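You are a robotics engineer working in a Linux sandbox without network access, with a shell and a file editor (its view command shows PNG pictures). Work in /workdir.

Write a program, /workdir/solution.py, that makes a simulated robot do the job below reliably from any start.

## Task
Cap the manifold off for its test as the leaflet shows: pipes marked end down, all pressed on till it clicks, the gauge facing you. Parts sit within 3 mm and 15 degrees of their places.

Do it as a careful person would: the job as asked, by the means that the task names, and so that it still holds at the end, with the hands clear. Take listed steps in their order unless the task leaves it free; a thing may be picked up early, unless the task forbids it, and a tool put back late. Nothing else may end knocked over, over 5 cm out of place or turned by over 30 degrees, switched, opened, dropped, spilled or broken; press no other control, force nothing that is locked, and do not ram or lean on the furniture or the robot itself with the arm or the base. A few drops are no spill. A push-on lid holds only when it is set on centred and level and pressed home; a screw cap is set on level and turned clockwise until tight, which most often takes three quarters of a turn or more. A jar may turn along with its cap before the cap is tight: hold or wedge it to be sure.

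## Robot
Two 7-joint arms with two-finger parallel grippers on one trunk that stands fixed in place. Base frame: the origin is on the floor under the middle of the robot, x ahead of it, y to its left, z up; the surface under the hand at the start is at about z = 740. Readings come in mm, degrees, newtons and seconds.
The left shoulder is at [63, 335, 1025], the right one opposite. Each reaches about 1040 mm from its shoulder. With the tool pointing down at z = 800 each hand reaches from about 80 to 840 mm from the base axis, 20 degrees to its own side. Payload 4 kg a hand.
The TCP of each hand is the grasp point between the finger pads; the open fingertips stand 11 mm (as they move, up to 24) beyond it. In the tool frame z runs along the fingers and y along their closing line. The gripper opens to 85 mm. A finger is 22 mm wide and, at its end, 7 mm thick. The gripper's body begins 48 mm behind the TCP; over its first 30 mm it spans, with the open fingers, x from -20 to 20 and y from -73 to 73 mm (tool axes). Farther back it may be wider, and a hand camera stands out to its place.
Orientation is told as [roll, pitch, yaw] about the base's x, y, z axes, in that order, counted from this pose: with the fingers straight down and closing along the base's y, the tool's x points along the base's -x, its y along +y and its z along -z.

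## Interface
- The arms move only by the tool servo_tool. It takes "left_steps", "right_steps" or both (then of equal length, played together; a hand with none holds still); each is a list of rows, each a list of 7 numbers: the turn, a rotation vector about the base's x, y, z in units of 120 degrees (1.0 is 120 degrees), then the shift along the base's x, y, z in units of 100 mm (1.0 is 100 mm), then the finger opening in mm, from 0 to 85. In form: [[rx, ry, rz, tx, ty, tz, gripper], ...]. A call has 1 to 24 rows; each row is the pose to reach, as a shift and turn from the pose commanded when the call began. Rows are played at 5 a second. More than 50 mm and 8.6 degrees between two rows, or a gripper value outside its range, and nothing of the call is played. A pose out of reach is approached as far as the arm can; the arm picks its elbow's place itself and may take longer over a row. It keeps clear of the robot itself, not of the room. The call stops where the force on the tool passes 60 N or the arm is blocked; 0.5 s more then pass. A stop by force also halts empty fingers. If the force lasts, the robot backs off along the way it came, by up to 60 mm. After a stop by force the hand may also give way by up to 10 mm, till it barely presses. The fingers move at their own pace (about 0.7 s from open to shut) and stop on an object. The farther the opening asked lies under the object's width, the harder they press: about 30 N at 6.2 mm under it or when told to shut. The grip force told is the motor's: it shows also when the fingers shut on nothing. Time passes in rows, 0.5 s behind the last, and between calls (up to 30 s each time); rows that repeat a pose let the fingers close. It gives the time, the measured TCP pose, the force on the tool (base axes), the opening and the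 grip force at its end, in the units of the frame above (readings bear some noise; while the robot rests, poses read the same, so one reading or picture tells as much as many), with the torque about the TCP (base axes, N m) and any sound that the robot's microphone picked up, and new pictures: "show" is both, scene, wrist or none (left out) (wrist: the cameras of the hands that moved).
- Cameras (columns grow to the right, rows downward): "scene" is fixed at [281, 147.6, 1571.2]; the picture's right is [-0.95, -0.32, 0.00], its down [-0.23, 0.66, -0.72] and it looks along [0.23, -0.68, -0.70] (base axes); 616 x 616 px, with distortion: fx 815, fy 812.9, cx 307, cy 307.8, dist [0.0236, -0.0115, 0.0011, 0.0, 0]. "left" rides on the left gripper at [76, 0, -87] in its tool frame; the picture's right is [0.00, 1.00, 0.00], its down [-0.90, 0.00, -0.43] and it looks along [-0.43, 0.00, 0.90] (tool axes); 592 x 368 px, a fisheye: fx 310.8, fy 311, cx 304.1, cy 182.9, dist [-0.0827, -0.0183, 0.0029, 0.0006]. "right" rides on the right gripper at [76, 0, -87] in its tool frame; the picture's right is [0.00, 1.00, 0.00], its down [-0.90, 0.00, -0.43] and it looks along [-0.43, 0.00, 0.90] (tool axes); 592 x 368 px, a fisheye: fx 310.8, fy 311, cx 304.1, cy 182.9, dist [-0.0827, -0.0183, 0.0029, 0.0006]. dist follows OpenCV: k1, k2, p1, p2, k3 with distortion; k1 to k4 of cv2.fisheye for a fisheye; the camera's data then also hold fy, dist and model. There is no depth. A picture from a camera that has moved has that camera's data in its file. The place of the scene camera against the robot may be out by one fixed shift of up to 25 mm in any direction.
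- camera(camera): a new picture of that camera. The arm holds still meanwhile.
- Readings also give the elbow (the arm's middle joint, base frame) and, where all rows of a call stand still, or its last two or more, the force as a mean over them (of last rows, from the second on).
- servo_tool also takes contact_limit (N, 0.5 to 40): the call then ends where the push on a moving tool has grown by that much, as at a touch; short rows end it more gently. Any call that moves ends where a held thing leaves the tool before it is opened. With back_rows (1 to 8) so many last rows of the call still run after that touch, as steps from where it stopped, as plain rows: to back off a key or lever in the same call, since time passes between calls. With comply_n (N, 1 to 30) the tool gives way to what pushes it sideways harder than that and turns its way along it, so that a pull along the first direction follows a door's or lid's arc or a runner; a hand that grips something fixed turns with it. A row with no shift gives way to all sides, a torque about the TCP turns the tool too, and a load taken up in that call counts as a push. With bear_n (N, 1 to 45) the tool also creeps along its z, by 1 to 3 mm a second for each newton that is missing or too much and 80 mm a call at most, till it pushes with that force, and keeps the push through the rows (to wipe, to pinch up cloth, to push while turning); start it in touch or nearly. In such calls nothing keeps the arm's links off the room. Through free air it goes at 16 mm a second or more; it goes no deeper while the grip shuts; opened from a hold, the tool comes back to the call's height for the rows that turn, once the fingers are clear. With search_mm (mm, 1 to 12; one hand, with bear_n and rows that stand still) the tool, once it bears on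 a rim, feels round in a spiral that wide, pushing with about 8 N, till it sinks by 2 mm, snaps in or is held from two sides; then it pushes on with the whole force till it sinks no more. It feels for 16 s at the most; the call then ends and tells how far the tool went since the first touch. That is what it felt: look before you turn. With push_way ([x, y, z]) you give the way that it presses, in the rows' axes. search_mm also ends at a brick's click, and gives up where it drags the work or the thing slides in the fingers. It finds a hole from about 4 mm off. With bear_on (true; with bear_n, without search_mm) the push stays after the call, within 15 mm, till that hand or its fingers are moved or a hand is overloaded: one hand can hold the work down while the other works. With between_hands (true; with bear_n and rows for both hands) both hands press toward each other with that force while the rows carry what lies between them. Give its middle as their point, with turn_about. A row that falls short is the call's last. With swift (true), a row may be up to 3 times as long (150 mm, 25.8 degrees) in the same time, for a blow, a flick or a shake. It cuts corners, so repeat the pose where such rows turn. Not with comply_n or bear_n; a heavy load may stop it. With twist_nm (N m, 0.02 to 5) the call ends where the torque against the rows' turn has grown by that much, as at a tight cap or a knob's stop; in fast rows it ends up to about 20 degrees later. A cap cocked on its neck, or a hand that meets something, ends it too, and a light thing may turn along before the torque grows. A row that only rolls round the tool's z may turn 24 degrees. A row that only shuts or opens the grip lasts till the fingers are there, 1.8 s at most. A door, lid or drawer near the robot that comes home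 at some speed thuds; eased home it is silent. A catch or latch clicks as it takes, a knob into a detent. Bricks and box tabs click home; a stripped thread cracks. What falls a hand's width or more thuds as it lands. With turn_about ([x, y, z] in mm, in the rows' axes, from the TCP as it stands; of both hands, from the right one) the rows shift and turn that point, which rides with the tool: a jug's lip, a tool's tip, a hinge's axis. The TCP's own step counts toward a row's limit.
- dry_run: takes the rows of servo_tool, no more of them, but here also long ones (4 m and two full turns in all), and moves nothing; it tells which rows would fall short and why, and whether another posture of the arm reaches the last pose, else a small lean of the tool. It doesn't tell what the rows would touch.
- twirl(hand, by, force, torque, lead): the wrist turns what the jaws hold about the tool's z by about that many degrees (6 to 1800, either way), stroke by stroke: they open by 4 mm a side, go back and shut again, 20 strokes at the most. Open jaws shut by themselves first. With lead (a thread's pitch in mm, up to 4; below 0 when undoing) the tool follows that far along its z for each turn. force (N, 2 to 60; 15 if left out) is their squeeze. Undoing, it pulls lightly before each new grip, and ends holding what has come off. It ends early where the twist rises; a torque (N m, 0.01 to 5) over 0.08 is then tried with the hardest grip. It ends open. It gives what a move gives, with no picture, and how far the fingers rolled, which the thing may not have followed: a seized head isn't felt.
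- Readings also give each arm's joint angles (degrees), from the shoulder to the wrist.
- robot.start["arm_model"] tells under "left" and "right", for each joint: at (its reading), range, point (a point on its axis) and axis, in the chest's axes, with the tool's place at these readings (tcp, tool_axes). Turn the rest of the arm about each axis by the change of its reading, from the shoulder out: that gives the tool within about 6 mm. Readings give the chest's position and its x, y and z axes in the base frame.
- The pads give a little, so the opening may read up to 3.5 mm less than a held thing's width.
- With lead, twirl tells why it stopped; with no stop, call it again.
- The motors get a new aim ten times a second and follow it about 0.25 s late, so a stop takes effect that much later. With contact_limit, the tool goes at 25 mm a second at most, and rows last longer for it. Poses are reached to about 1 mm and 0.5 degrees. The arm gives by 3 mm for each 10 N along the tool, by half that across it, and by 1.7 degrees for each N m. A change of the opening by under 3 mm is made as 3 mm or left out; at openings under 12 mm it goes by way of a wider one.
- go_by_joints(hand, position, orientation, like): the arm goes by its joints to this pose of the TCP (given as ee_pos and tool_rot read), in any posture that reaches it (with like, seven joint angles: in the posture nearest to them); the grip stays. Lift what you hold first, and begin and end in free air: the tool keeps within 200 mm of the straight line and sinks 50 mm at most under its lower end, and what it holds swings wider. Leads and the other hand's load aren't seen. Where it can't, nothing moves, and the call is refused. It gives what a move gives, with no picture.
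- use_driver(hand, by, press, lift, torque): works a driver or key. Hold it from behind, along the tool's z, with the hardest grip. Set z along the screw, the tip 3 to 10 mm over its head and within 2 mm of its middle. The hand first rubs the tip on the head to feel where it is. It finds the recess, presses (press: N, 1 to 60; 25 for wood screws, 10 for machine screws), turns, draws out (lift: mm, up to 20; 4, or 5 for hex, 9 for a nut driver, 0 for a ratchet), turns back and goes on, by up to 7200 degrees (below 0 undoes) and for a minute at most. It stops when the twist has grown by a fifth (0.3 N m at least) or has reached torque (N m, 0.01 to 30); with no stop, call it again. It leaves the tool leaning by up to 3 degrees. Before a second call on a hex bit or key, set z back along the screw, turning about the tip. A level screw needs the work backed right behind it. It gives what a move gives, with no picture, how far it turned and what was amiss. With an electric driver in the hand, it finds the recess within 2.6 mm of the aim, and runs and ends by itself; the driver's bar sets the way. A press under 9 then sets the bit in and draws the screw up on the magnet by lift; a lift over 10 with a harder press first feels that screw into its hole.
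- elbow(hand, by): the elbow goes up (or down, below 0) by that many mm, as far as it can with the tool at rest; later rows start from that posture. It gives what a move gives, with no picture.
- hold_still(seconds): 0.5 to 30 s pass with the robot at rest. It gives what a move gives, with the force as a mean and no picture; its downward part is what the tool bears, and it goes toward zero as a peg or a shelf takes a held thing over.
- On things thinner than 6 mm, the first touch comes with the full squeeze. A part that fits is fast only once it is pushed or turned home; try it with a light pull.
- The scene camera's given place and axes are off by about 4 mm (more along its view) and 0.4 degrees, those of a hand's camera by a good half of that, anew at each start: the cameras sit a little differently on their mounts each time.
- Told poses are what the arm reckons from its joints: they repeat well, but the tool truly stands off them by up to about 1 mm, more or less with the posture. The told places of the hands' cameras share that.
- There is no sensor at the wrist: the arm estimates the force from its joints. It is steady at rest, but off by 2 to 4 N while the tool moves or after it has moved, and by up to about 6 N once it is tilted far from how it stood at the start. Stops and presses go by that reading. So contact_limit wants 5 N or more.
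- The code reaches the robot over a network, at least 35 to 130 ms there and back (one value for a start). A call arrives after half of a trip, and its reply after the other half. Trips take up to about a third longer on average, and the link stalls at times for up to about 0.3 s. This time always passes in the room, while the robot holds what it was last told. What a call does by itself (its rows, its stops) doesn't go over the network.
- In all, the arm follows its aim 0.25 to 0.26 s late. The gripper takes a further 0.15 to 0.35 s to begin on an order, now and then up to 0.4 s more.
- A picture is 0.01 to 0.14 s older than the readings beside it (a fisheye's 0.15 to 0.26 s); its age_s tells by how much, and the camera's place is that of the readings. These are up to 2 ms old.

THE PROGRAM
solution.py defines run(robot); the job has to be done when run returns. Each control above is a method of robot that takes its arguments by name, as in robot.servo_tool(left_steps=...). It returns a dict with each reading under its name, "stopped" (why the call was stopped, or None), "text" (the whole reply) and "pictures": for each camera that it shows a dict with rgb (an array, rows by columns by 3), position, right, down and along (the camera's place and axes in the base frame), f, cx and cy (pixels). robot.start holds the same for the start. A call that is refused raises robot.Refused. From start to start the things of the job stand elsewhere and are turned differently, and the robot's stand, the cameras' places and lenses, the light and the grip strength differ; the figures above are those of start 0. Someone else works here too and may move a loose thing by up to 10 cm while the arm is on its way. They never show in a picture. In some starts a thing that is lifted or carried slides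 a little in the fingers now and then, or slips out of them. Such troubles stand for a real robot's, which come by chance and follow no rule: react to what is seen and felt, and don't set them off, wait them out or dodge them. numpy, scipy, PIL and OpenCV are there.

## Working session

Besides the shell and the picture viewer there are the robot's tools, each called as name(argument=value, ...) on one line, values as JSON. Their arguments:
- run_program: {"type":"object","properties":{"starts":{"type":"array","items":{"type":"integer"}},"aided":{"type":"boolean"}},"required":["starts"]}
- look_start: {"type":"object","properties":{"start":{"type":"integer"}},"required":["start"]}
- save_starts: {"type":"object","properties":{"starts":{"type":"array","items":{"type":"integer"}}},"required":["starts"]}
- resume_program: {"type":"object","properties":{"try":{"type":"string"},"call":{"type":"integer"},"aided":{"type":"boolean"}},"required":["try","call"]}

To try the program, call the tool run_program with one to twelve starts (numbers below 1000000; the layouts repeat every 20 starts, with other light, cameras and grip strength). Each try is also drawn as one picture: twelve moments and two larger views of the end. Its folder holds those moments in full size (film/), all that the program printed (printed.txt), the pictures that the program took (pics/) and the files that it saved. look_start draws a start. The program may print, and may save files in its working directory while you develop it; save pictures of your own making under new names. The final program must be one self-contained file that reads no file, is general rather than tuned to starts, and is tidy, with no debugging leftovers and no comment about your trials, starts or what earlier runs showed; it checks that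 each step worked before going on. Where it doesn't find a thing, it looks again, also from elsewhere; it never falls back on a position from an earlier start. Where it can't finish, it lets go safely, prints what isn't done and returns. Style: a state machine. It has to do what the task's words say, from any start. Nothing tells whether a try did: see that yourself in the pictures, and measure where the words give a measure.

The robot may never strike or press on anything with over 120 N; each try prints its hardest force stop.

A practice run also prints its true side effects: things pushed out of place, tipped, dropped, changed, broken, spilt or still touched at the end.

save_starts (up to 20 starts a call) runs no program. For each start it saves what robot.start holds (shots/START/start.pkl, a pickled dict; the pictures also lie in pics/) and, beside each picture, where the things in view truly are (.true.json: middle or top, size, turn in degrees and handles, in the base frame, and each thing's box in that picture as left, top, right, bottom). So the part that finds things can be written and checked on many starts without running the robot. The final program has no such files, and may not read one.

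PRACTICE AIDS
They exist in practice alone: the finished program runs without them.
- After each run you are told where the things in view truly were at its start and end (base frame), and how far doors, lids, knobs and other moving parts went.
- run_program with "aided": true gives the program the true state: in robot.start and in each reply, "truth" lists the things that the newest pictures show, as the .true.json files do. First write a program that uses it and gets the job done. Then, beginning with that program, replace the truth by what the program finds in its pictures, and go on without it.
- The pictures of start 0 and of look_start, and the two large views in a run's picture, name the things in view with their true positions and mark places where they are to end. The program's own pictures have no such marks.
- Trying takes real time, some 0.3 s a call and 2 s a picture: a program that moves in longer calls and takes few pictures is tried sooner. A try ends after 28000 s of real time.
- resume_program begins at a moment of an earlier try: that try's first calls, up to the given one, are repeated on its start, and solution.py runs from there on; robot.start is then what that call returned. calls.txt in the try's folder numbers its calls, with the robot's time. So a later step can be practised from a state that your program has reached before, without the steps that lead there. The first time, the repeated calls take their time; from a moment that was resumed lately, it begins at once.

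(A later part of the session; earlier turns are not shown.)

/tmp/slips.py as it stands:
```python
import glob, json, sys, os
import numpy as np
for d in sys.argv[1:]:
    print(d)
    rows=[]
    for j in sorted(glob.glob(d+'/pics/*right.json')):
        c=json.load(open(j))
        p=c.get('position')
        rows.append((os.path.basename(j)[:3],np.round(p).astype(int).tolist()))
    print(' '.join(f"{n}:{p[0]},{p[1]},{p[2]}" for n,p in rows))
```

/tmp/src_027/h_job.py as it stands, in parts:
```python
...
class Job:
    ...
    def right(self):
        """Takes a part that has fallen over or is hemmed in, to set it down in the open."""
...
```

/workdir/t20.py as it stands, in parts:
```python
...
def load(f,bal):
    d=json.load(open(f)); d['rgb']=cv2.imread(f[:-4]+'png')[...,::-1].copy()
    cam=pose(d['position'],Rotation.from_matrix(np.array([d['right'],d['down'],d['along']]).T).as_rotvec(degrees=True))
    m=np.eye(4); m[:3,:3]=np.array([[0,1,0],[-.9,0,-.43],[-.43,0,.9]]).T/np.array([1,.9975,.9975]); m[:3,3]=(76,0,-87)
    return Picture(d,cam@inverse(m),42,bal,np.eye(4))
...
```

run_program(starts=[92,93,94,95,96,97,98,99], aided=false)

```text
start 92: the program ran to its end; ended at 561 s after 318 calls; force stops 0; side effects: none; picture: runs/029_start92/film.png
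truly, at the start (base frame, mm): white pipe liner middle [507.0, -334.0, 757.0], turned 90.0 degrees; white pipe liner middle [559.0, -334.0, 757.0], turned 93.0 degrees; white pipe liner middle [611.0, -334.0, 757.0], turned 90.0 degrees; white pipe liner middle [663.0, -334.0, 757.0], turned 90.0 degrees; red valve handle middle [407.0, -647.0, 750.0], turned -109.0 degrees; red pipe tail middle [559.0, -286.0, 789.0], turned 90.0 degrees; push-fit stop end middle [429.0, -502.0, 754.0], turned 59.0 degrees; yellow valve handle middle [453.0, -603.0, 750.0], turned -94.0 degrees; yellow pipe tail middle [663.0, -286.0, 789.0], turned 90.0 degrees; push-fit stop end middle [515.0, -399.0, 754.0], turned 100.0 degrees; green valve handle middle [475.0, -803.0, 750.0], turned -65.0 degrees; green pipe tail middle [507.0, -286.0, 789.0], turned 90.0 degrees; push-fit stop end middle [505.0, -471.0, 754.0], turned 110.0 degrees; blue valve handle middle [425.0, -562.0, 750.0], turned -78.0 degrees; blue pipe tail middle [611.0, -286.0, 789.0], turned 90.0 degrees; push-fit stop end middle [507.0, -546.0, 754.0], turned 65.0 degrees
truly, at the end (base frame, mm): white pipe liner middle [633.0, -652.0, 871.0], turned 91.0 degrees; white pipe liner middle [633.0, -598.0, 871.0], turned 90.0 degrees; white pipe liner middle [633.0, -487.0, 871.0], turned 89.0 degrees; red valve handle middle [583.0, -488.0, 812.0], turned -90.0 degrees; red pipe tail middle [633.0, -488.0, 839.0], turned 90.0 degrees; push-fit stop end middle [633.0, -488.0, 873.0], turned 59.0 degrees; yellow valve handle middle [583.0, -543.0, 812.0], turned -90.0 degrees; yellow pipe tail middle [633.0, -543.0, 839.0], turned 90.0 degrees; push-fit stop end middle [633.0, -543.0, 873.0], turned 99.0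 degrees; green valve handle middle [583.0, -598.0, 812.0], turned -90.0 degrees; green pipe tail middle [633.0, -598.0, 839.0], turned 90.0 degrees; push-fit stop end middle [633.0, -597.0, 874.0], turned 112.0 degrees; blue valve handle middle [583.0, -653.0, 812.0], turned -90.0 degrees; blue pipe tail middle [633.0, -653.0, 839.0], turned 90.0 degrees; push-fit stop end middle [633.0, -653.0, 873.0], turned 65.0 degrees; pressure gauge middle [583.0, -432.0, 838.0], turned -90.0 degrees
The manifold is capped off.

start 93: the program ran to its end; ended at 725 s after 373 calls; force stops 0; side effects: none; picture: runs/029_start93/film.png
truly, at the start (base frame, mm): white pipe liner middle [507.0, -334.0, 757.0], turned 90.0 degrees; white pipe liner middle [559.0, -335.0, 757.0], turned 78.0 degrees; white pipe liner middle [611.0, -334.0, 757.0], turned 90.0 degrees; white pipe liner middle [663.0, -334.0, 757.0], turned 90.0 degrees; red valve handle middle [426.0, -695.0, 750.0], turned -96.0 degrees; red pipe tail middle [559.0, -286.0, 789.0], turned 90.0 degrees; push-fit stop end middle [463.0, -369.0, 754.0], turned 115.0 degrees; yellow valve handle middle [504.0, -611.0, 750.0], turned -133.0 degrees; yellow pipe tail middle [663.0, -286.0, 789.0], turned 90.0 degrees; push-fit stop end middle [422.0, -532.0, 754.0], turned 68.0 degrees; green valve handle middle [410.0, -658.0, 750.0], turned -82.0 degrees; green pipe tail middle [507.0, -286.0, 789.0], turned 90.0 degrees; push-fit stop end middle [490.0, -480.0, 754.0], turned 115.0 degrees; blue valve handle middle [406.0, -577.0, 750.0], turned -99.0 degrees; blue pipe tail middle [611.0, -286.0, 789.0], turned 90.0 degrees; push-fit stop end middle [474.0, -559.0, 754.0], turned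 104.0 degrees
truly, at the end (base frame, mm): white pipe liner middle [633.0, -543.0, 871.0], turned 88.0 degrees; white pipe liner middle [633.0, -653.0, 871.0], turned 77.0 degrees; red valve handle middle [583.0, -488.0, 812.0], turned -90.0 degrees; red pipe tail middle [633.0, -488.0, 839.0], turned 90.0 degrees; push-fit stop end middle [633.0, -487.0, 874.0], turned 116.0 degrees; yellow valve handle middle [583.0, -543.0, 812.0], turned -90.0 degrees; yellow pipe tail middle [633.0, -543.0, 839.0], turned 90.0 degrees; push-fit stop end middle [633.0, -542.0, 874.0], turned 66.0 degrees; green valve handle middle [583.0, -598.0, 812.0], turned -90.0 degrees; green pipe tail middle [633.0, -598.0, 839.0], turned 90.0 degrees; push-fit stop end middle [633.0, -598.0, 873.0], turned 117.0 degrees; blue valve handle middle [583.0, -653.0, 812.0], turned -89.0 degrees; blue pipe tail middle [633.0, -653.0, 839.0], turned 91.0 degrees; push-fit stop end middle [633.0, -653.0, 873.0], turned 103.0 degrees; pressure gauge middle [583.0, -432.0, 838.0], turned -89.0 degrees; manifold leaflet middle [788.0, -654.0, 873.0], turned -103.0 degrees
carry: The part has left the fingers. 
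The manifold is capped off.

start 94: the program ran to its end; ended at 596 s after 334 calls; force stops 0; side effects: none; picture: runs/029_start94/film.png
truly, at the start (base frame, mm): white pipe liner middle [507.0, -334.0, 757.0], turned 90.0 degrees; white pipe liner middle [559.0, -334.0, 757.0], turned 90.0 degrees; white pipe liner middle [611.0, -334.0, 757.0], turned 90.0 degrees; white pipe liner middle [663.0, -334.0, 757.0], turned 90.0 degrees; red valve handle middle [428.0, -704.0, 750.0], turned -135.0 degrees; red pipe tail middle [559.0, -286.0, 789.0], turned 90.0 degrees; push-fit stop end middle [399.0, -502.0, 754.0], turned 75.0 degrees; yellow valve handle middle [427.0, -575.0, 750.0], turned -75.0 degrees; yellow pipe tail middle [663.0, -286.0, 789.0], turned 90.0 degrees; push-fit stop end middle [466.0, -435.0, 754.0], turned 101.0 degrees; green valve handle middle [432.0, -761.0, 750.0], turned -78.0 degrees; green pipe tail middle [507.0, -286.0, 789.0], turned 90.0 degrees; push-fit stop end middle [496.0, -510.0, 754.0], turned 66.0 degrees; blue valve handle middle [502.0, -655.0, 750.0], turned -85.0 degrees; blue pipe tail middle [611.0, -286.0, 789.0], turned 90.0 degrees; push-fit stop end middle [508.0, -564.0, 754.0], turned 110.0 degrees
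truly, at the end (base frame, mm): white pipe liner middle [633.0, -543.0, 871.0], turned 91.0 degrees; white pipe liner middle [633.0, -653.0, 871.0], turned 91.0 degrees; white pipe liner middle [633.0, -598.0, 871.0], turned 89.0 degrees; red valve handle middle [583.0, -488.0, 812.0], turned -90.0 degrees; red pipe tail middle [633.0, -488.0, 839.0], turned 90.0 degrees; push-fit stop end middle [633.0, -488.0, 873.0], turned 72.0 degrees; yellow valve handle middle [583.0, -543.0, 812.0], turned -90.0 degrees; yellow pipe tail middle [633.0, -543.0, 839.0], turned 90.0 degrees; push-fit stop end middle [633.0, -543.0, 873.0], turned 100.0 degrees; green valve handle middle [583.0, -598.0, 812.0], turned -90.0 degrees; green pipe tail middle [633.0, -598.0, 839.0], turned 90.0 degrees; push-fit stop end middle [633.0, -598.0, 873.0], turned 64.0 degrees; blue valve handle middle [583.0, -653.0, 812.0], turned -90.0 degrees; blue pipe tail middle [633.0, -653.0, 839.0], turned 90.0 degrees; push-fit stop end middle [633.0, -653.0, 873.0], turned 112.0 degrees; pressure gauge middle [583.0, -432.0, 838.0], turned -90.0 degrees
The manifold is capped off.

start 95: the program ran to its end; ended at 891 s after 468 calls; force stops 0; side effects: none; picture: runs/029_start95/film.png
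truly, at the start (base frame, mm): white pipe liner middle [507.0, -334.0, 757.0], turned 90.0 degrees; white pipe liner middle [559.0, -334.0, 757.0], turned 90.0 degrees; white pipe liner middle [611.0, -334.0, 757.0], turned 90.0 degrees; white pipe liner middle [663.0, -334.0, 757.0], turned 90.0 degrees; red valve handle middle [419.0, -622.0, 750.0], turned -123.0 degrees; red pipe tail middle [559.0, -286.0, 789.0], turned 90.0 degrees; push-fit stop end middle [483.0, -400.0, 754.0], turned 100.0 degrees; yellow valve handle middle [488.0, -613.0, 750.0], turned -120.0 degrees; yellow pipe tail middle [663.0, -286.0, 789.0], turned 90.0 degrees; push-fit stop end middle [455.0, -448.0, 754.0], turned 75.0 degrees; green valve handle middle [520.0, -800.0, 750.0], turned -106.0 degrees; green pipe tail middle [507.0, -286.0, 789.0], turned 90.0 degrees; push-fit stop end middle [440.0, -538.0, 754.0], turned 75.0 degrees; blue valve handle middle [488.0, -687.0, 750.0], turned -70.0 degrees; blue pipe tail middle [611.0, -286.0, 789.0], turned 90.0 degrees; push-fit stop end middle [504.0, -500.0, 754.0], turned 105.0 degrees
truly, at the end (base frame, mm): white pipe liner middle [633.0, -543.0, 871.0], turned 89.0 degrees; white pipe liner middle [633.0, -653.0, 871.0], turned 86.0 degrees; white pipe liner middle [633.0, -598.0, 871.0], turned 87.0 degrees; white pipe liner middle [633.0, -488.0, 871.0], turned 92.0 degrees; red valve handle middle [583.0, -488.0, 812.0], turned -90.0 degrees; red pipe tail middle [633.0, -488.0, 839.0], turned 90.0 degrees; push-fit stop end middle [633.0, -488.0, 874.0], turned 99.0 degrees; yellow valve handle middle [583.0, -543.0, 812.0], turned -89.0 degrees; yellow pipe tail middle [633.0, -543.0, 839.0], turned 90.0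 degrees; push-fit stop end middle [633.0, -543.0, 874.0], turned 75.0 degrees; green valve handle middle [583.0, -598.0, 812.0], turned -90.0 degrees; green pipe tail middle [633.0, -598.0, 839.0], turned 90.0 degrees; push-fit stop end middle [633.0, -598.0, 874.0], turned 74.0 degrees; blue valve handle middle [583.0, -653.0, 812.0], turned -90.0 degrees; blue pipe tail middle [633.0, -653.0, 839.0], turned 90.0 degrees; push-fit stop end middle [633.0, -653.0, 874.0], turned 106.0 degrees
carry: The part has left the fingers. 
put_down: The part has left the fingers. 
The manifold is capped off.

start 96: the program ran to its end; ended at 647 s after 337 calls; force stops 0; side effects: none; picture: runs/029_start96/film.png
truly, at the start (base frame, mm): white pipe liner middle [507.0, -334.0, 757.0], turned 90.0 degrees; white pipe liner middle [559.0, -334.0, 757.0], turned 90.0 degrees; white pipe liner middle [611.0, -334.0, 757.0], turned 90.0 degrees; red valve handle middle [441.0, -715.0, 750.0], turned -105.0 degrees; red pipe tail middle [559.0, -286.0, 789.0], turned 90.0 degrees; push-fit stop end middle [495.0, -384.0, 754.0], turned 82.0 degrees; yellow valve handle middle [480.0, -578.0, 750.0], turned -114.0 degrees; yellow pipe tail middle [663.0, -286.0, 789.0], turned 90.0 degrees; push-fit stop end middle [421.0, -556.0, 754.0], turned 85.0 degrees; green valve handle middle [564.0, -833.0, 750.0], turned -113.0 degrees; green pipe tail middle [507.0, -286.0, 789.0], turned 90.0 degrees; push-fit stop end middle [436.0, -493.0, 754.0], turned 61.0 degrees; blue valve handle middle [505.0, -731.0, 750.0], turned -61.0 degrees; blue pipe tail middle [611.0, -286.0, 789.0], turned 90.0 degrees; push-fit stop end middle [494.0, -529.0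, 754.0], turned 93.0 degrees; pressure gauge middle [585.0, -765.0, 788.0], turned -90.0 degrees
truly, at the end (base frame, mm): white pipe liner middle [633.0, -543.0, 872.0], turned 109.0 degrees; red valve handle middle [583.0, -488.0, 812.0], turned -90.0 degrees; red pipe tail middle [633.0, -488.0, 839.0], turned 90.0 degrees; push-fit stop end middle [633.0, -488.0, 873.0], turned 23.0 degrees; yellow valve handle middle [583.0, -543.0, 812.0], turned -90.0 degrees; yellow pipe tail middle [633.0, -543.0, 839.0], turned 92.0 degrees; push-fit stop end middle [633.0, -543.0, 873.0], turned 87.0 degrees; green valve handle middle [583.0, -598.0, 812.0], turned 90.0 degrees; green pipe tail middle [633.0, -598.0, 839.0], turned 90.0 degrees; push-fit stop end middle [633.0, -599.0, 874.0], turned 61.0 degrees; blue valve handle middle [583.0, -653.0, 812.0], turned -90.0 degrees; blue pipe tail middle [633.0, -653.0, 839.0], turned 90.0 degrees; push-fit stop end middle [633.0, -653.0, 873.0], turned 91.0 degrees; pressure gauge middle [583.0, -432.0, 838.0], turned -90.0 degrees; brown abrasive block middle [495.0, 55.0, 755.0], turned -90.0 degrees; red tape spool middle [570.0, 45.0, 754.0], turned -86.0 degrees
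The manifold is capped off.

start 97: the program ran to its end; ended at 588 s after 326 calls; force stops 0; side effects: none; picture: runs/029_start97/film.png
truly, at the start (base frame, mm): white pipe liner middle [507.0, -334.0, 757.0], turned 90.0 degrees; white pipe liner middle [559.0, -334.0, 757.0], turned 90.0 degrees; white pipe liner middle [611.0, -334.0, 757.0], turned 90.0 degrees; white pipe liner middle [663.0, -334.0, 757.0], turned 90.0 degrees; red valve handle middle [507.0, -725.0, 750.0], turned -106.0 degrees; red pipe tail middle [559.0, -286.0, 789.0], turned 90.0 degrees; push-fit stop end middle [447.0, -462.0, 754.0], turned 75.0 degrees; yellow valve handle middle [490.0, -603.0, 750.0], turned -102.0 degrees; yellow pipe tail middle [663.0, -286.0, 789.0], turned 90.0 degrees; push-fit stop end middle [497.0, -395.0, 754.0], turned 101.0 degrees; green valve handle middle [425.0, -744.0, 750.0], turned -53.0 degrees; green pipe tail middle [507.0, -286.0, 789.0], turned 90.0 degrees; push-fit stop end middle [494.0, -442.0, 754.0], turned 80.0 degrees; blue valve handle middle [457.0, -662.0, 750.0], turned -108.0 degrees; blue pipe tail middle [611.0, -286.0, 789.0], turned 90.0 degrees; push-fit stop end middle [474.0, -544.0, 754.0], turned 86.0 degrees
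truly, at the end (base frame, mm): white pipe liner middle [633.0, -543.0, 871.0], turned 88.0 degrees; white pipe liner middle [633.0, -653.0, 871.0], turned 90.0 degrees; white pipe liner middle [633.0, -598.0, 871.0], turned 92.0 degrees; red valve handle middle [583.0, -488.0, 812.0], turned -90.0 degrees; red pipe tail middle [633.0, -488.0, 839.0], turned 90.0 degrees; push-fit stop end middle [633.0, -543.0, 873.0], turned 75.0 degrees; yellow valve handle middle [583.0, -543.0, 812.0], turned -91.0 degrees; yellow pipe tail middle [633.0, -543.0, 839.0], turned 90.0 degrees; push-fit stop end middle [633.0, -488.0, 874.0], turned 100.0 degrees; green valve handle middle [583.0, -598.0, 812.0], turned -90.0 degrees; green pipe tail middle [633.0, -598.0, 839.0], turned 90.0 degrees; push-fit stop end middle [633.0, -598.0, 874.0], turned 81.0 degrees; blue valve handle middle [583.0, -653.0, 812.0], turned -90.0 degrees; blue pipe tail middle [633.0, -653.0, 839.0], turned 90.0 degrees; push-fit stop end middle [633.0, -653.0, 873.0], turned 88.0 degrees; pressure gauge middle [583.0, -432.0, 838.0], turned -90.0 degrees
The manifold is capped off.

start 98: the program ran to its end; ended at 616 s after 346 calls; force stops 0; side effects: none; picture: runs/029_start98/film.png
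truly, at the start (base frame, mm): white pipe liner middle [507.0, -334.0, 757.0], turned 90.0 degrees; white pipe liner middle [559.0, -334.0, 757.0], turned 90.0 degrees; white pipe liner middle [611.0, -334.0, 757.0], turned 90.0 degrees; white pipe liner middle [663.0, -334.0, 757.0], turned 90.0 degrees; red valve handle middle [387.0, -606.0, 750.0], turned -98.0 degrees; red pipe tail middle [559.0, -286.0, 789.0], turned 90.0 degrees; push-fit stop end middle [461.0, -377.0, 754.0], turned 107.0 degrees; yellow valve handle middle [500.0, -605.0, 750.0], turned -110.0 degrees; yellow pipe tail middle [663.0, -286.0, 789.0], turned 90.0 degrees; push-fit stop end middle [500.0, -436.0, 754.0], turned 124.0 degrees; green valve handle middle [429.0, -657.0, 750.0], turned -88.0 degrees; green pipe tail middle [507.0, -286.0, 789.0], turned 90.0 degrees; push-fit stop end middle [443.0, -534.0, 754.0], turned 119.0 degrees; blue valve handle middle [500.0, -684.0, 750.0], turned -90.0 degrees; blue pipe tail middle [611.0, -286.0, 789.0], turned 90.0 degrees; push-fit stop end middle [495.0, -542.0, 754.0], turned 87.0 degrees
truly, at the end (base frame, mm): white pipe liner middle [633.0, -543.0, 871.0], turned 87.0 degrees; red valve handle middle [583.0, -488.0, 812.0], turned -90.0 degrees; red pipe tail middle [633.0, -488.0, 839.0], turned 90.0 degrees; push-fit stop end middle [634.0, -488.0, 874.0], turned 105.0 degrees; yellow valve handle middle [583.0, -543.0, 812.0], turned -90.0 degrees; yellow pipe tail middle [633.0, -543.0, 839.0], turned 90.0 degrees; push-fit stop end middle [633.0, -598.0, 873.0], turned 124.0 degrees; green valve handle middle [583.0, -598.0, 812.0], turned -90.0 degrees; green pipe tail middle [633.0, -598.0, 839.0], turned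 91.0 degrees; push-fit stop end middle [634.0, -543.0, 874.0], turned 119.0 degrees; blue valve handle middle [583.0, -653.0, 812.0], turned -90.0 degrees; blue pipe tail middle [633.0, -653.0, 839.0], turned 90.0 degrees; push-fit stop end middle [633.0, -653.0, 873.0], turned 90.0 degrees; pressure gauge middle [583.0, -432.0, 838.0], turned -91.0 degrees; brown abrasive block middle [495.0, 55.0, 755.0], turned -90.0 degrees; red tape spool middle [570.0, 45.0, 754.0], turned -86.0 degrees
The manifold is capped off.

start 99: the program ran to its end; ended at 535 s after 295 calls; force stops 0; side effects: none; picture: runs/029_start99/film.png
truly, at the start (base frame, mm): white pipe liner middle [507.0, -334.0, 757.0], turned 90.0 degrees; white pipe liner middle [559.0, -334.0, 757.0], turned 90.0 degrees; white pipe liner middle [611.0, -334.0, 757.0], turned 90.0 degrees; white pipe liner middle [663.0, -334.0, 757.0], turned 90.0 degrees; red valve handle middle [485.0, -711.0, 750.0], turned -123.0 degrees; red pipe tail middle [559.0, -286.0, 789.0], turned 90.0 degrees; push-fit stop end middle [419.0, -424.0, 754.0], turned 82.0 degrees; yellow valve handle middle [473.0, -624.0, 750.0], turned -79.0 degrees; yellow pipe tail middle [663.0, -286.0, 789.0], turned 90.0 degrees; push-fit stop end middle [421.0, -536.0, 754.0], turned 77.0 degrees; green valve handle middle [480.0, -811.0, 750.0], turned -112.0 degrees; green pipe tail middle [507.0, -286.0, 789.0], turned 90.0 degrees; push-fit stop end middle [502.0, -479.0, 754.0], turned 117.0 degrees; blue valve handle middle [402.0, -588.0, 750.0], turned -105.0 degrees; blue pipe tail middle [611.0, -286.0, 789.0], turned 90.0 degrees; push-fit stop end middle [471.0, -538.0, 754.0],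 turned 115.0 degrees
truly, at the end (base frame, mm): white pipe liner middle [633.0, -542.0, 871.0], turned 88.0 degrees; white pipe liner middle [633.0, -653.0, 871.0], turned 90.0 degrees; white pipe liner middle [634.0, -598.0, 871.0], turned 90.0 degrees; red valve handle middle [583.0, -488.0, 812.0], turned -90.0 degrees; red pipe tail middle [633.0, -488.0, 839.0], turned 90.0 degrees; push-fit stop end middle [633.0, -488.0, 874.0], turned 84.0 degrees; yellow valve handle middle [583.0, -543.0, 812.0], turned -90.0 degrees; yellow pipe tail middle [633.0, -543.0, 839.0], turned 90.0 degrees; push-fit stop end middle [633.0, -543.0, 873.0], turned 77.0 degrees; green valve handle middle [583.0, -598.0, 812.0], turned -90.0 degrees; green pipe tail middle [633.0, -598.0, 839.0], turned 90.0 degrees; push-fit stop end middle [633.0, -653.0, 874.0], turned 118.0 degrees; blue valve handle middle [583.0, -653.0, 812.0], turned -90.0 degrees; blue pipe tail middle [633.0, -653.0, 839.0], turned 90.0 degrees; push-fit stop end middle [633.0, -598.0, 873.0], turned 117.0 degrees; pressure gauge middle [583.0, -432.0, 838.0], turned -90.0 degrees
The manifold is capped off.
```

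```bash
cd /workdir && python3 /tmp/slips.py runs/029_start93 runs/029_start95 runs/029_start96 && cat > /tmp/liners_w.py <<'EOF'
import glob, json, sys, os
from PIL import Image, ImageDraw
run=sys.argv[1]
tiles=[]
for d in sorted(glob.glob(f'runs/{run}_start*')):
    hits=[]
    for j in sorted(glob.glob(d+'/pics/*right.json')):
        p=json.load(open(j)).get('position')
        if p is not None and abs(p[0]-557)<25 and abs(p[1]+488)<25 and p[2]>1005:
            hits.append(j)
    im=Image.open(hits[0].replace('.json','.png')).convert('RGB').crop((40,60,400,260)).resize((468,260),Image.LANCZOS)
    ImageDraw.Draw(im).text((4,4),os.path.basename(d),fill=(255,255,0))
    tiles.append(im)
W=3
H=(len(tiles)+W-1)//W
out=Image.new('RGB',(468*W,260*H))
for i,t in enumerate(tiles): out.paste(t,((i%W)*468,(i//W)*260))
out.save(f'/workdir/liners_{run}.png')
EOF
python3 /tmp/liners_w.py 029
```

```text
runs/029_start93
000:349,-519,1153 002:534,-544,943 004:584,-610,977 007:584,-480,977 009:538,-544,987 012:614,-620,988 014:690,-544,987 017:677,-545,943 019:656,-544,978 024:544,-744,1011 026:405,-724,1010 029:405,-544,1010 031:404,-364,1010 034:494,-285,1010 036:574,-314,1010 040:381,-578,920 042:330,-566,883 059:385,-658,920 062:334,-668,882 078:479,-611,950 081:448,-560,882 097:401,-695,920 099:350,-687,882 115:586,-287,960 117:534,-287,954 134:481,-286,960 136:430,-287,954 153:638,-286,960 155:586,-286,955 173:534,-286,959 175:482,-286,954 193:533,-336,928 196:481,-335,892 210:556,-653,1014 212:585,-334,927 215:533,-334,891 223:591,-398,940 225:496,-398,941 227:615,-517,940 230:733,-398,947 233:630,-368,919 235:535,-368,934 238:654,-487,934 240:772,-368,919 254:406,-633,918 256:311,-633,916 259:430,-751,917 261:549,-633,916 281:431,-752,923 283:549,-634,923 286:345,-551,923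 288:353,-632,886 302:557,-598,1016 304:482,-333,928 307:430,-333,892 318:557,-542,1016 320:637,-334,928 323:587,-334,892 334:556,-487,1018 336:450,-558,925 338:398,-558,890 343:556,-652,1017 354:465,-480,950 356:413,-480,891 361:556,-598,1017 372:397,-531,924 374:345,-531,889 379:557,-542,1015 390:438,-369,925 392:386,-368,890 398:556,-487,1017 407:550,-757,957 409:507,-765,946 413:506,-431,980
runs/029_start95
000:344,-454,1176 002:540,-542,942 004:590,-608,978 007:590,-478,977 009:544,-542,987 011:621,-618,987 014:696,-542,987 016:683,-542,943 019:661,-542,978 023:544,-744,1011 025:406,-724,1011 028:405,-544,1011 030:405,-365,1011 033:495,-285,1011 035:574,-314,1011 038:465,-687,920 040:417,-714,883 057:496,-800,960 059:447,-778,883 077:463,-612,950 080:420,-576,883 103:394,-621,920 105:355,-580,881 116:467,-563,951 118:372,-563,941 120:491,-682,941 123:609,-563,942 127:472,-622,938 129:376,-622,921 131:496,-741,921 133:614,-623,922 150:455,-640,941 152:359,-640,941 154:478,-760,940 157:597,-640,941 161:502,-639,938 163:407,-638,918 165:526,-757,938 167:645,-639,938 184:433,-635,918 187:338,-635,917 189:457,-754,917 191:575,-635,918 207:433,-635,917 209:338,-635,917 211:457,-754,918 213:575,-635,918 232:456,-754,918 235:575,-634,918 238:368,-556,918 259:457,-753,922 261:576,-635,921 264:368,-555,922 267:408,-577,883 282:586,-286,961 284:535,-286,954 298:482,-287,961 300:431,-287,954 314:638,-287,959 316:586,-287,954 335:533,-287,958 337:482,-286,954 354:533,-334,928 356:481,-335,892 373:555,-653,1016 375:586,-334,928 377:535,-334,893 389:557,-599,1018 391:483,-334,929 393:431,-334,892 408:556,-546,1017 410:637,-336,928 412:586,-337,892 429:556,-490,1020 431:480,-502,950 433:427,-502,890 438:556,-655,1017 452:416,-540,925 454:364,-540,890 459:557,-600,1017 468:431,-449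,925 470:378,-450,890 475:557,-545,1016 484:458,-401,925 486:407,-401,890 490:557,-489,1017 502:550,-759,958 504:507,-767,947 509:507,-433,982
runs/029_start96
000:361,-543,1140 002:536,-546,943 004:585,-612,977 007:585,-482,978 009:540,-546,988 011:616,-622,987 014:691,-546,988 016:678,-546,943 019:658,-546,978 023:544,-744,1011 025:405,-724,1011 028:404,-544,1010 030:404,-365,1011 033:495,-285,1010 035:574,-315,1010 038:480,-732,960 041:438,-769,882 057:510,-807,959 079:377,-754,921 081:496,-635,921 085:298,-546,922 088:319,-587,883 107:455,-578,920 110:410,-548,882 129:415,-716,920 132:366,-697,882 148:586,-287,960 150:535,-287,954 167:482,-287,960 169:431,-287,954 186:638,-287,960 189:586,-288,954 204:535,-287,958 206:483,-287,954 222:534,-335,928 224:482,-335,892 239:557,-654,1015 241:586,-335,928 243:534,-335,893 258:557,-598,1016 261:483,-334,928 263:431,-333,892 280:557,-543,1018 282:639,-335,928 284:587,-335,892 297:556,-488,1018 299:468,-528,951 301:416,-529,890 306:555,-653,1018 316:411,-493,924 318:359,-494,890 323:556,-598,1016 332:396,-556,925 334:344,-556,890 339:556,-543,1016 348:470,-384,939 350:456,-450,890 355:555,-489,1015 364:549,-759,957 366:506,-766,946 372:505,-433,981
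```

View /workdir/liners_029.png

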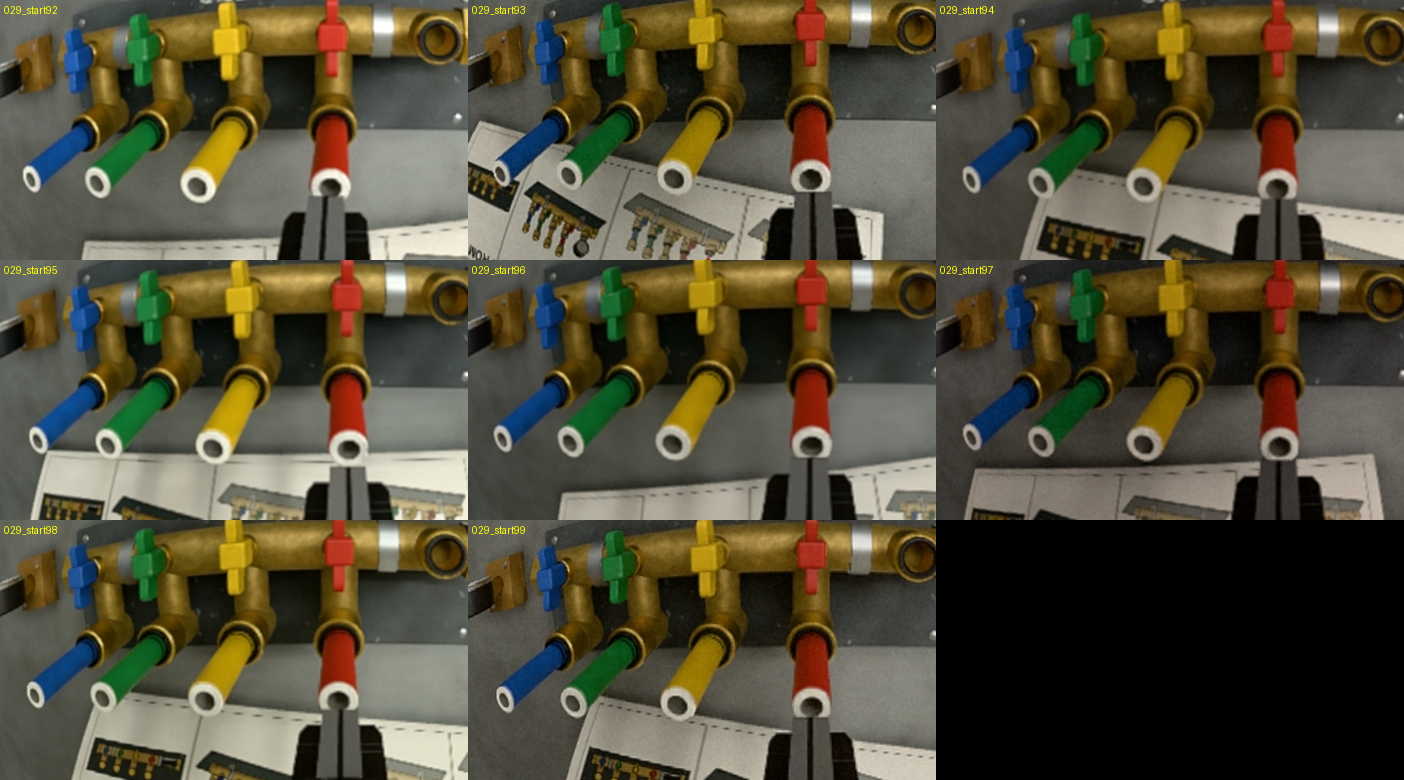

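View /workdir/runs/029_start95/film.png

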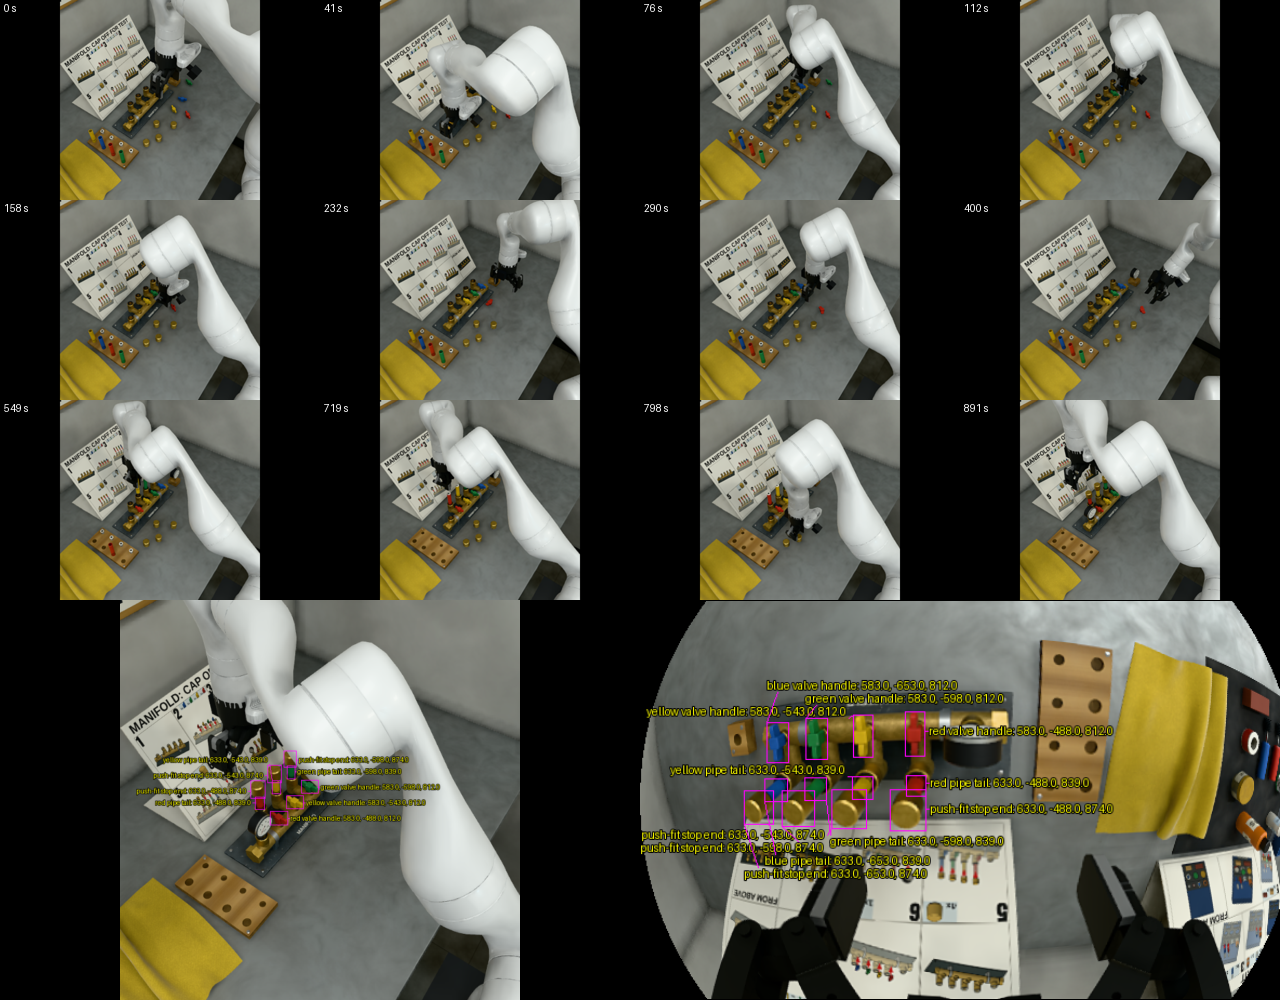

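```bash
cd /workdir && ls runs/029_start95/pics | tail -8; ls runs/029_start93/pics | tail -6; python3 - <<'EOF'
import glob, json
from PIL import Image, ImageDraw
tiles=[]
for s in (95,93,94):
    f=sorted(glob.glob(f'runs/029_start{s}/pics/*right.png'))[-1]
    c=json.load(open(f.replace('.png','.json')))
    print(s,f,[round(v,1) for v in c['position']])
    im=Image.open(f).convert('RGB').crop((170,60,440,330)).resize((460,460),Image.LANCZOS)
    ImageDraw.Draw(im).text((4,4),f'start {s}',fill=(255,255,0))
    tiles.append(im)
out=Image.new('RGB',(1380,920))
for i,t in enumerate(tiles): out.paste(t,(i*460,0))
f=sorted(glob.glob('runs/029_start95/film/*.png'))[-1]
im=Image.open(f).convert('RGB'); print(im.size)
out.paste(im.resize((int(im.width*460/im.height),460),Image.LANCZOS),(0,460))
out.save('gauge_029.png')
EOF
grep -n "click" solution.py | head -30
```

```text
490_right.json
490_right.png
502_right.json
502_right.png
504_right.json
504_right.png
509_right.json
509_right.png
407_right.json
407_right.png
409_right.json
409_right.png
413_right.json
413_right.png
95 runs/029_start95/pics/509_right.png [507.1, -432.8, 981.7]
93 runs/029_start93/pics/413_right.png [506.1, -431.1, 980.5]
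94 runs/029_start94/pics/365_right.png [507.8, -432.4, 982.4]
(640, 400)
981:        self.clicks = 0  # catches heard to take, less those heard to let go
1000:        self.clicks += heard.count("snap") - heard.count("pop")
1077:    clicks: int  # as it goes home
1307:        self.clicks_due = 0
1485:            self.clicks_due = self.arm.clicks + self.fitting.clicks
1623:        """Presses the part home with the closed fingertips, till it clicks and stands at its height."""
1638:            if abs(top - home[2, 3]) < 2.8 and (arm.clicks >= self.clicks_due or force == 45):
1644:        if self.arm.clicks < self.clicks_due:
1645:            print(f"The {self.part} stands at its height, but no click was heard.")
```

View /workdir/gauge_029.png

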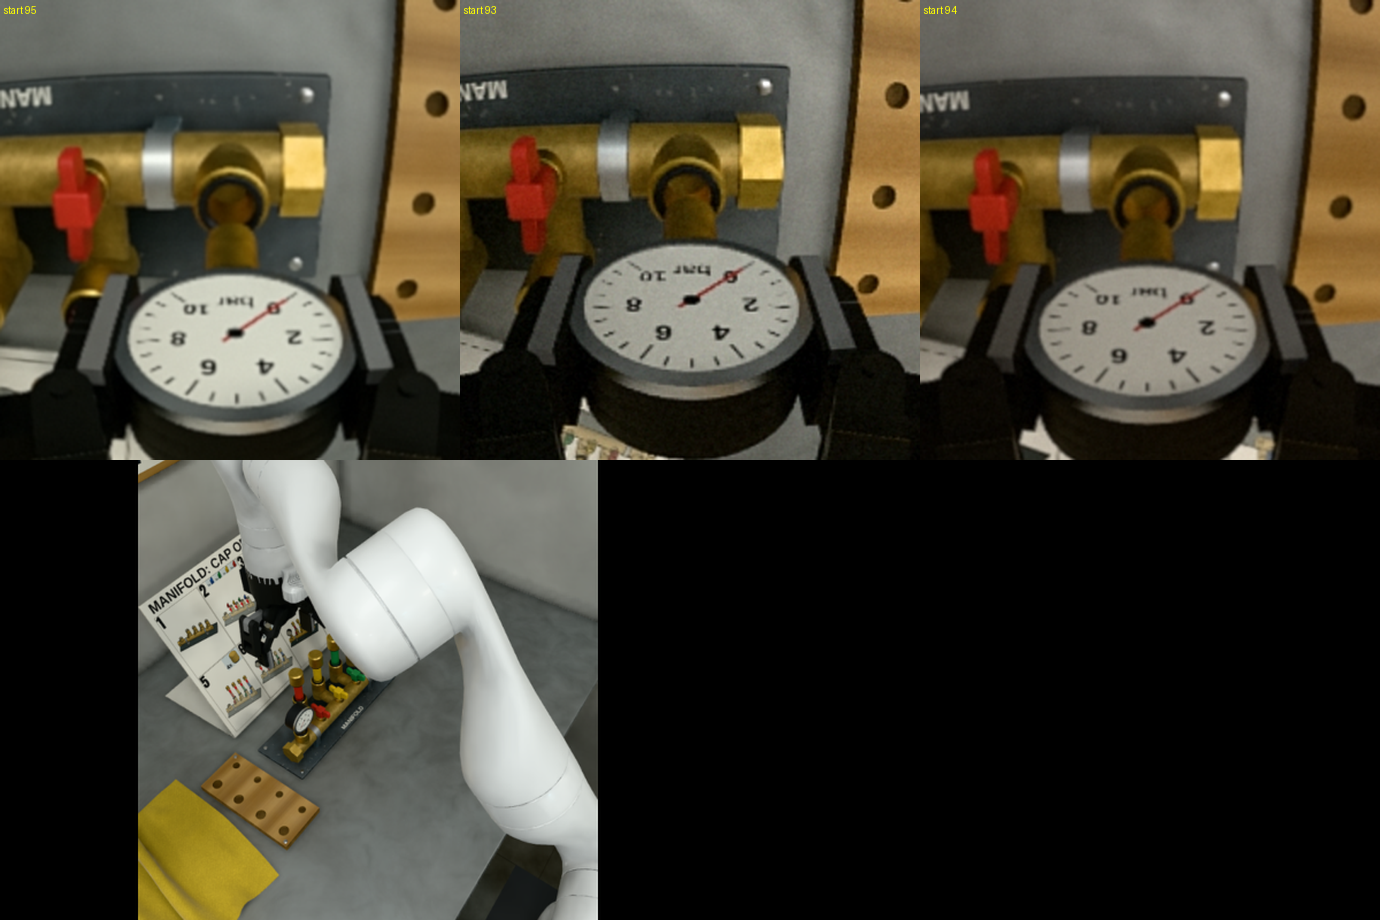

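```bash
cd /workdir && md5sum solution.py runs/028_start80/solution.py runs/029_start99/solution.py && grep -n -i -E "open\(|\.save|imwrite|imread|pickle|json|truth|debug|TODO|_LIMIT|devhook|trial|earlier run|start [0-9]" solution.py; grep -n -E "^import|^from" solution.py; grep -n "print(" solution.py; sed -n 1,25p solution.py; cat runs/028_*/printed.txt runs/029_*/printed.txt | sort | uniq -c
```

```text
93b1b9c35f4e6b870671e05321caafef  solution.py
93b1b9c35f4e6b870671e05321caafef  runs/028_start80/solution.py
93b1b9c35f4e6b870671e05321caafef  runs/029_start99/solution.py
601:            for trial in (amounts + change, amounts - change):
602:                score = total(trial)
604:                    highest, amounts = score, trial
1004:        if stopped and not {"contact_limit", "bear_n"} & set(options):
1027:        return self.move(goal, CREEP, contact_limit=force)
1388:        if self.arm.follow([[far], [grasp.backed(back)]], CREEP, contact_limit=8):
7:import re
8:from dataclasses import dataclass
9:from functools import cached_property, lru_cache
10:from itertools import count, islice, product
12:import cv2
13:import numpy as np
14:from scipy.ndimage import map_coordinates
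15:from scipy.optimize import least_squares
16:from scipy.spatial.transform import Rotation
1320:                print(f"{state.__name__}: {trouble.__doc__ or 'Refused.'} {trouble}")
1645:            print(f"The {self.part} stands at its height, but no click was heard.")
1671:        print("Not done:", ", ".join(step.name for step in self.steps))
1680:            print("The manifold is capped off.")
"""Caps a manifold off for its pressure test, as its leaflet shows.

The right hand fits the valve handles, pipes, liners, stop ends and the gauge, in that order.
Everything is found with the hand's camera, by laying simple solid models over its pictures.
The job is a state machine (class Job). Units are mm, degrees and newtons; poses are 4 x 4.
"""
import re
from dataclasses import dataclass
from functools import cached_property, lru_cache
from itertools import count, islice, product

import cv2
import numpy as np
from scipy.ndimage import map_coordinates
from scipy.optimize import least_squares
from scipy.spatial.transform import Rotation

# ---------------------------------------------------------------------------------- poses

X, Y, Z = np.eye(3)


def pose(position=(0, 0, 0), rotation=(0, 0, 0)):
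    """The pose with this position and rotation vector."""
    result = np.eye(4)
     20 The manifold is capped off.
      5 carry: The part has left the fingers. 
      1 put_down: The part has left the fingers. 
```

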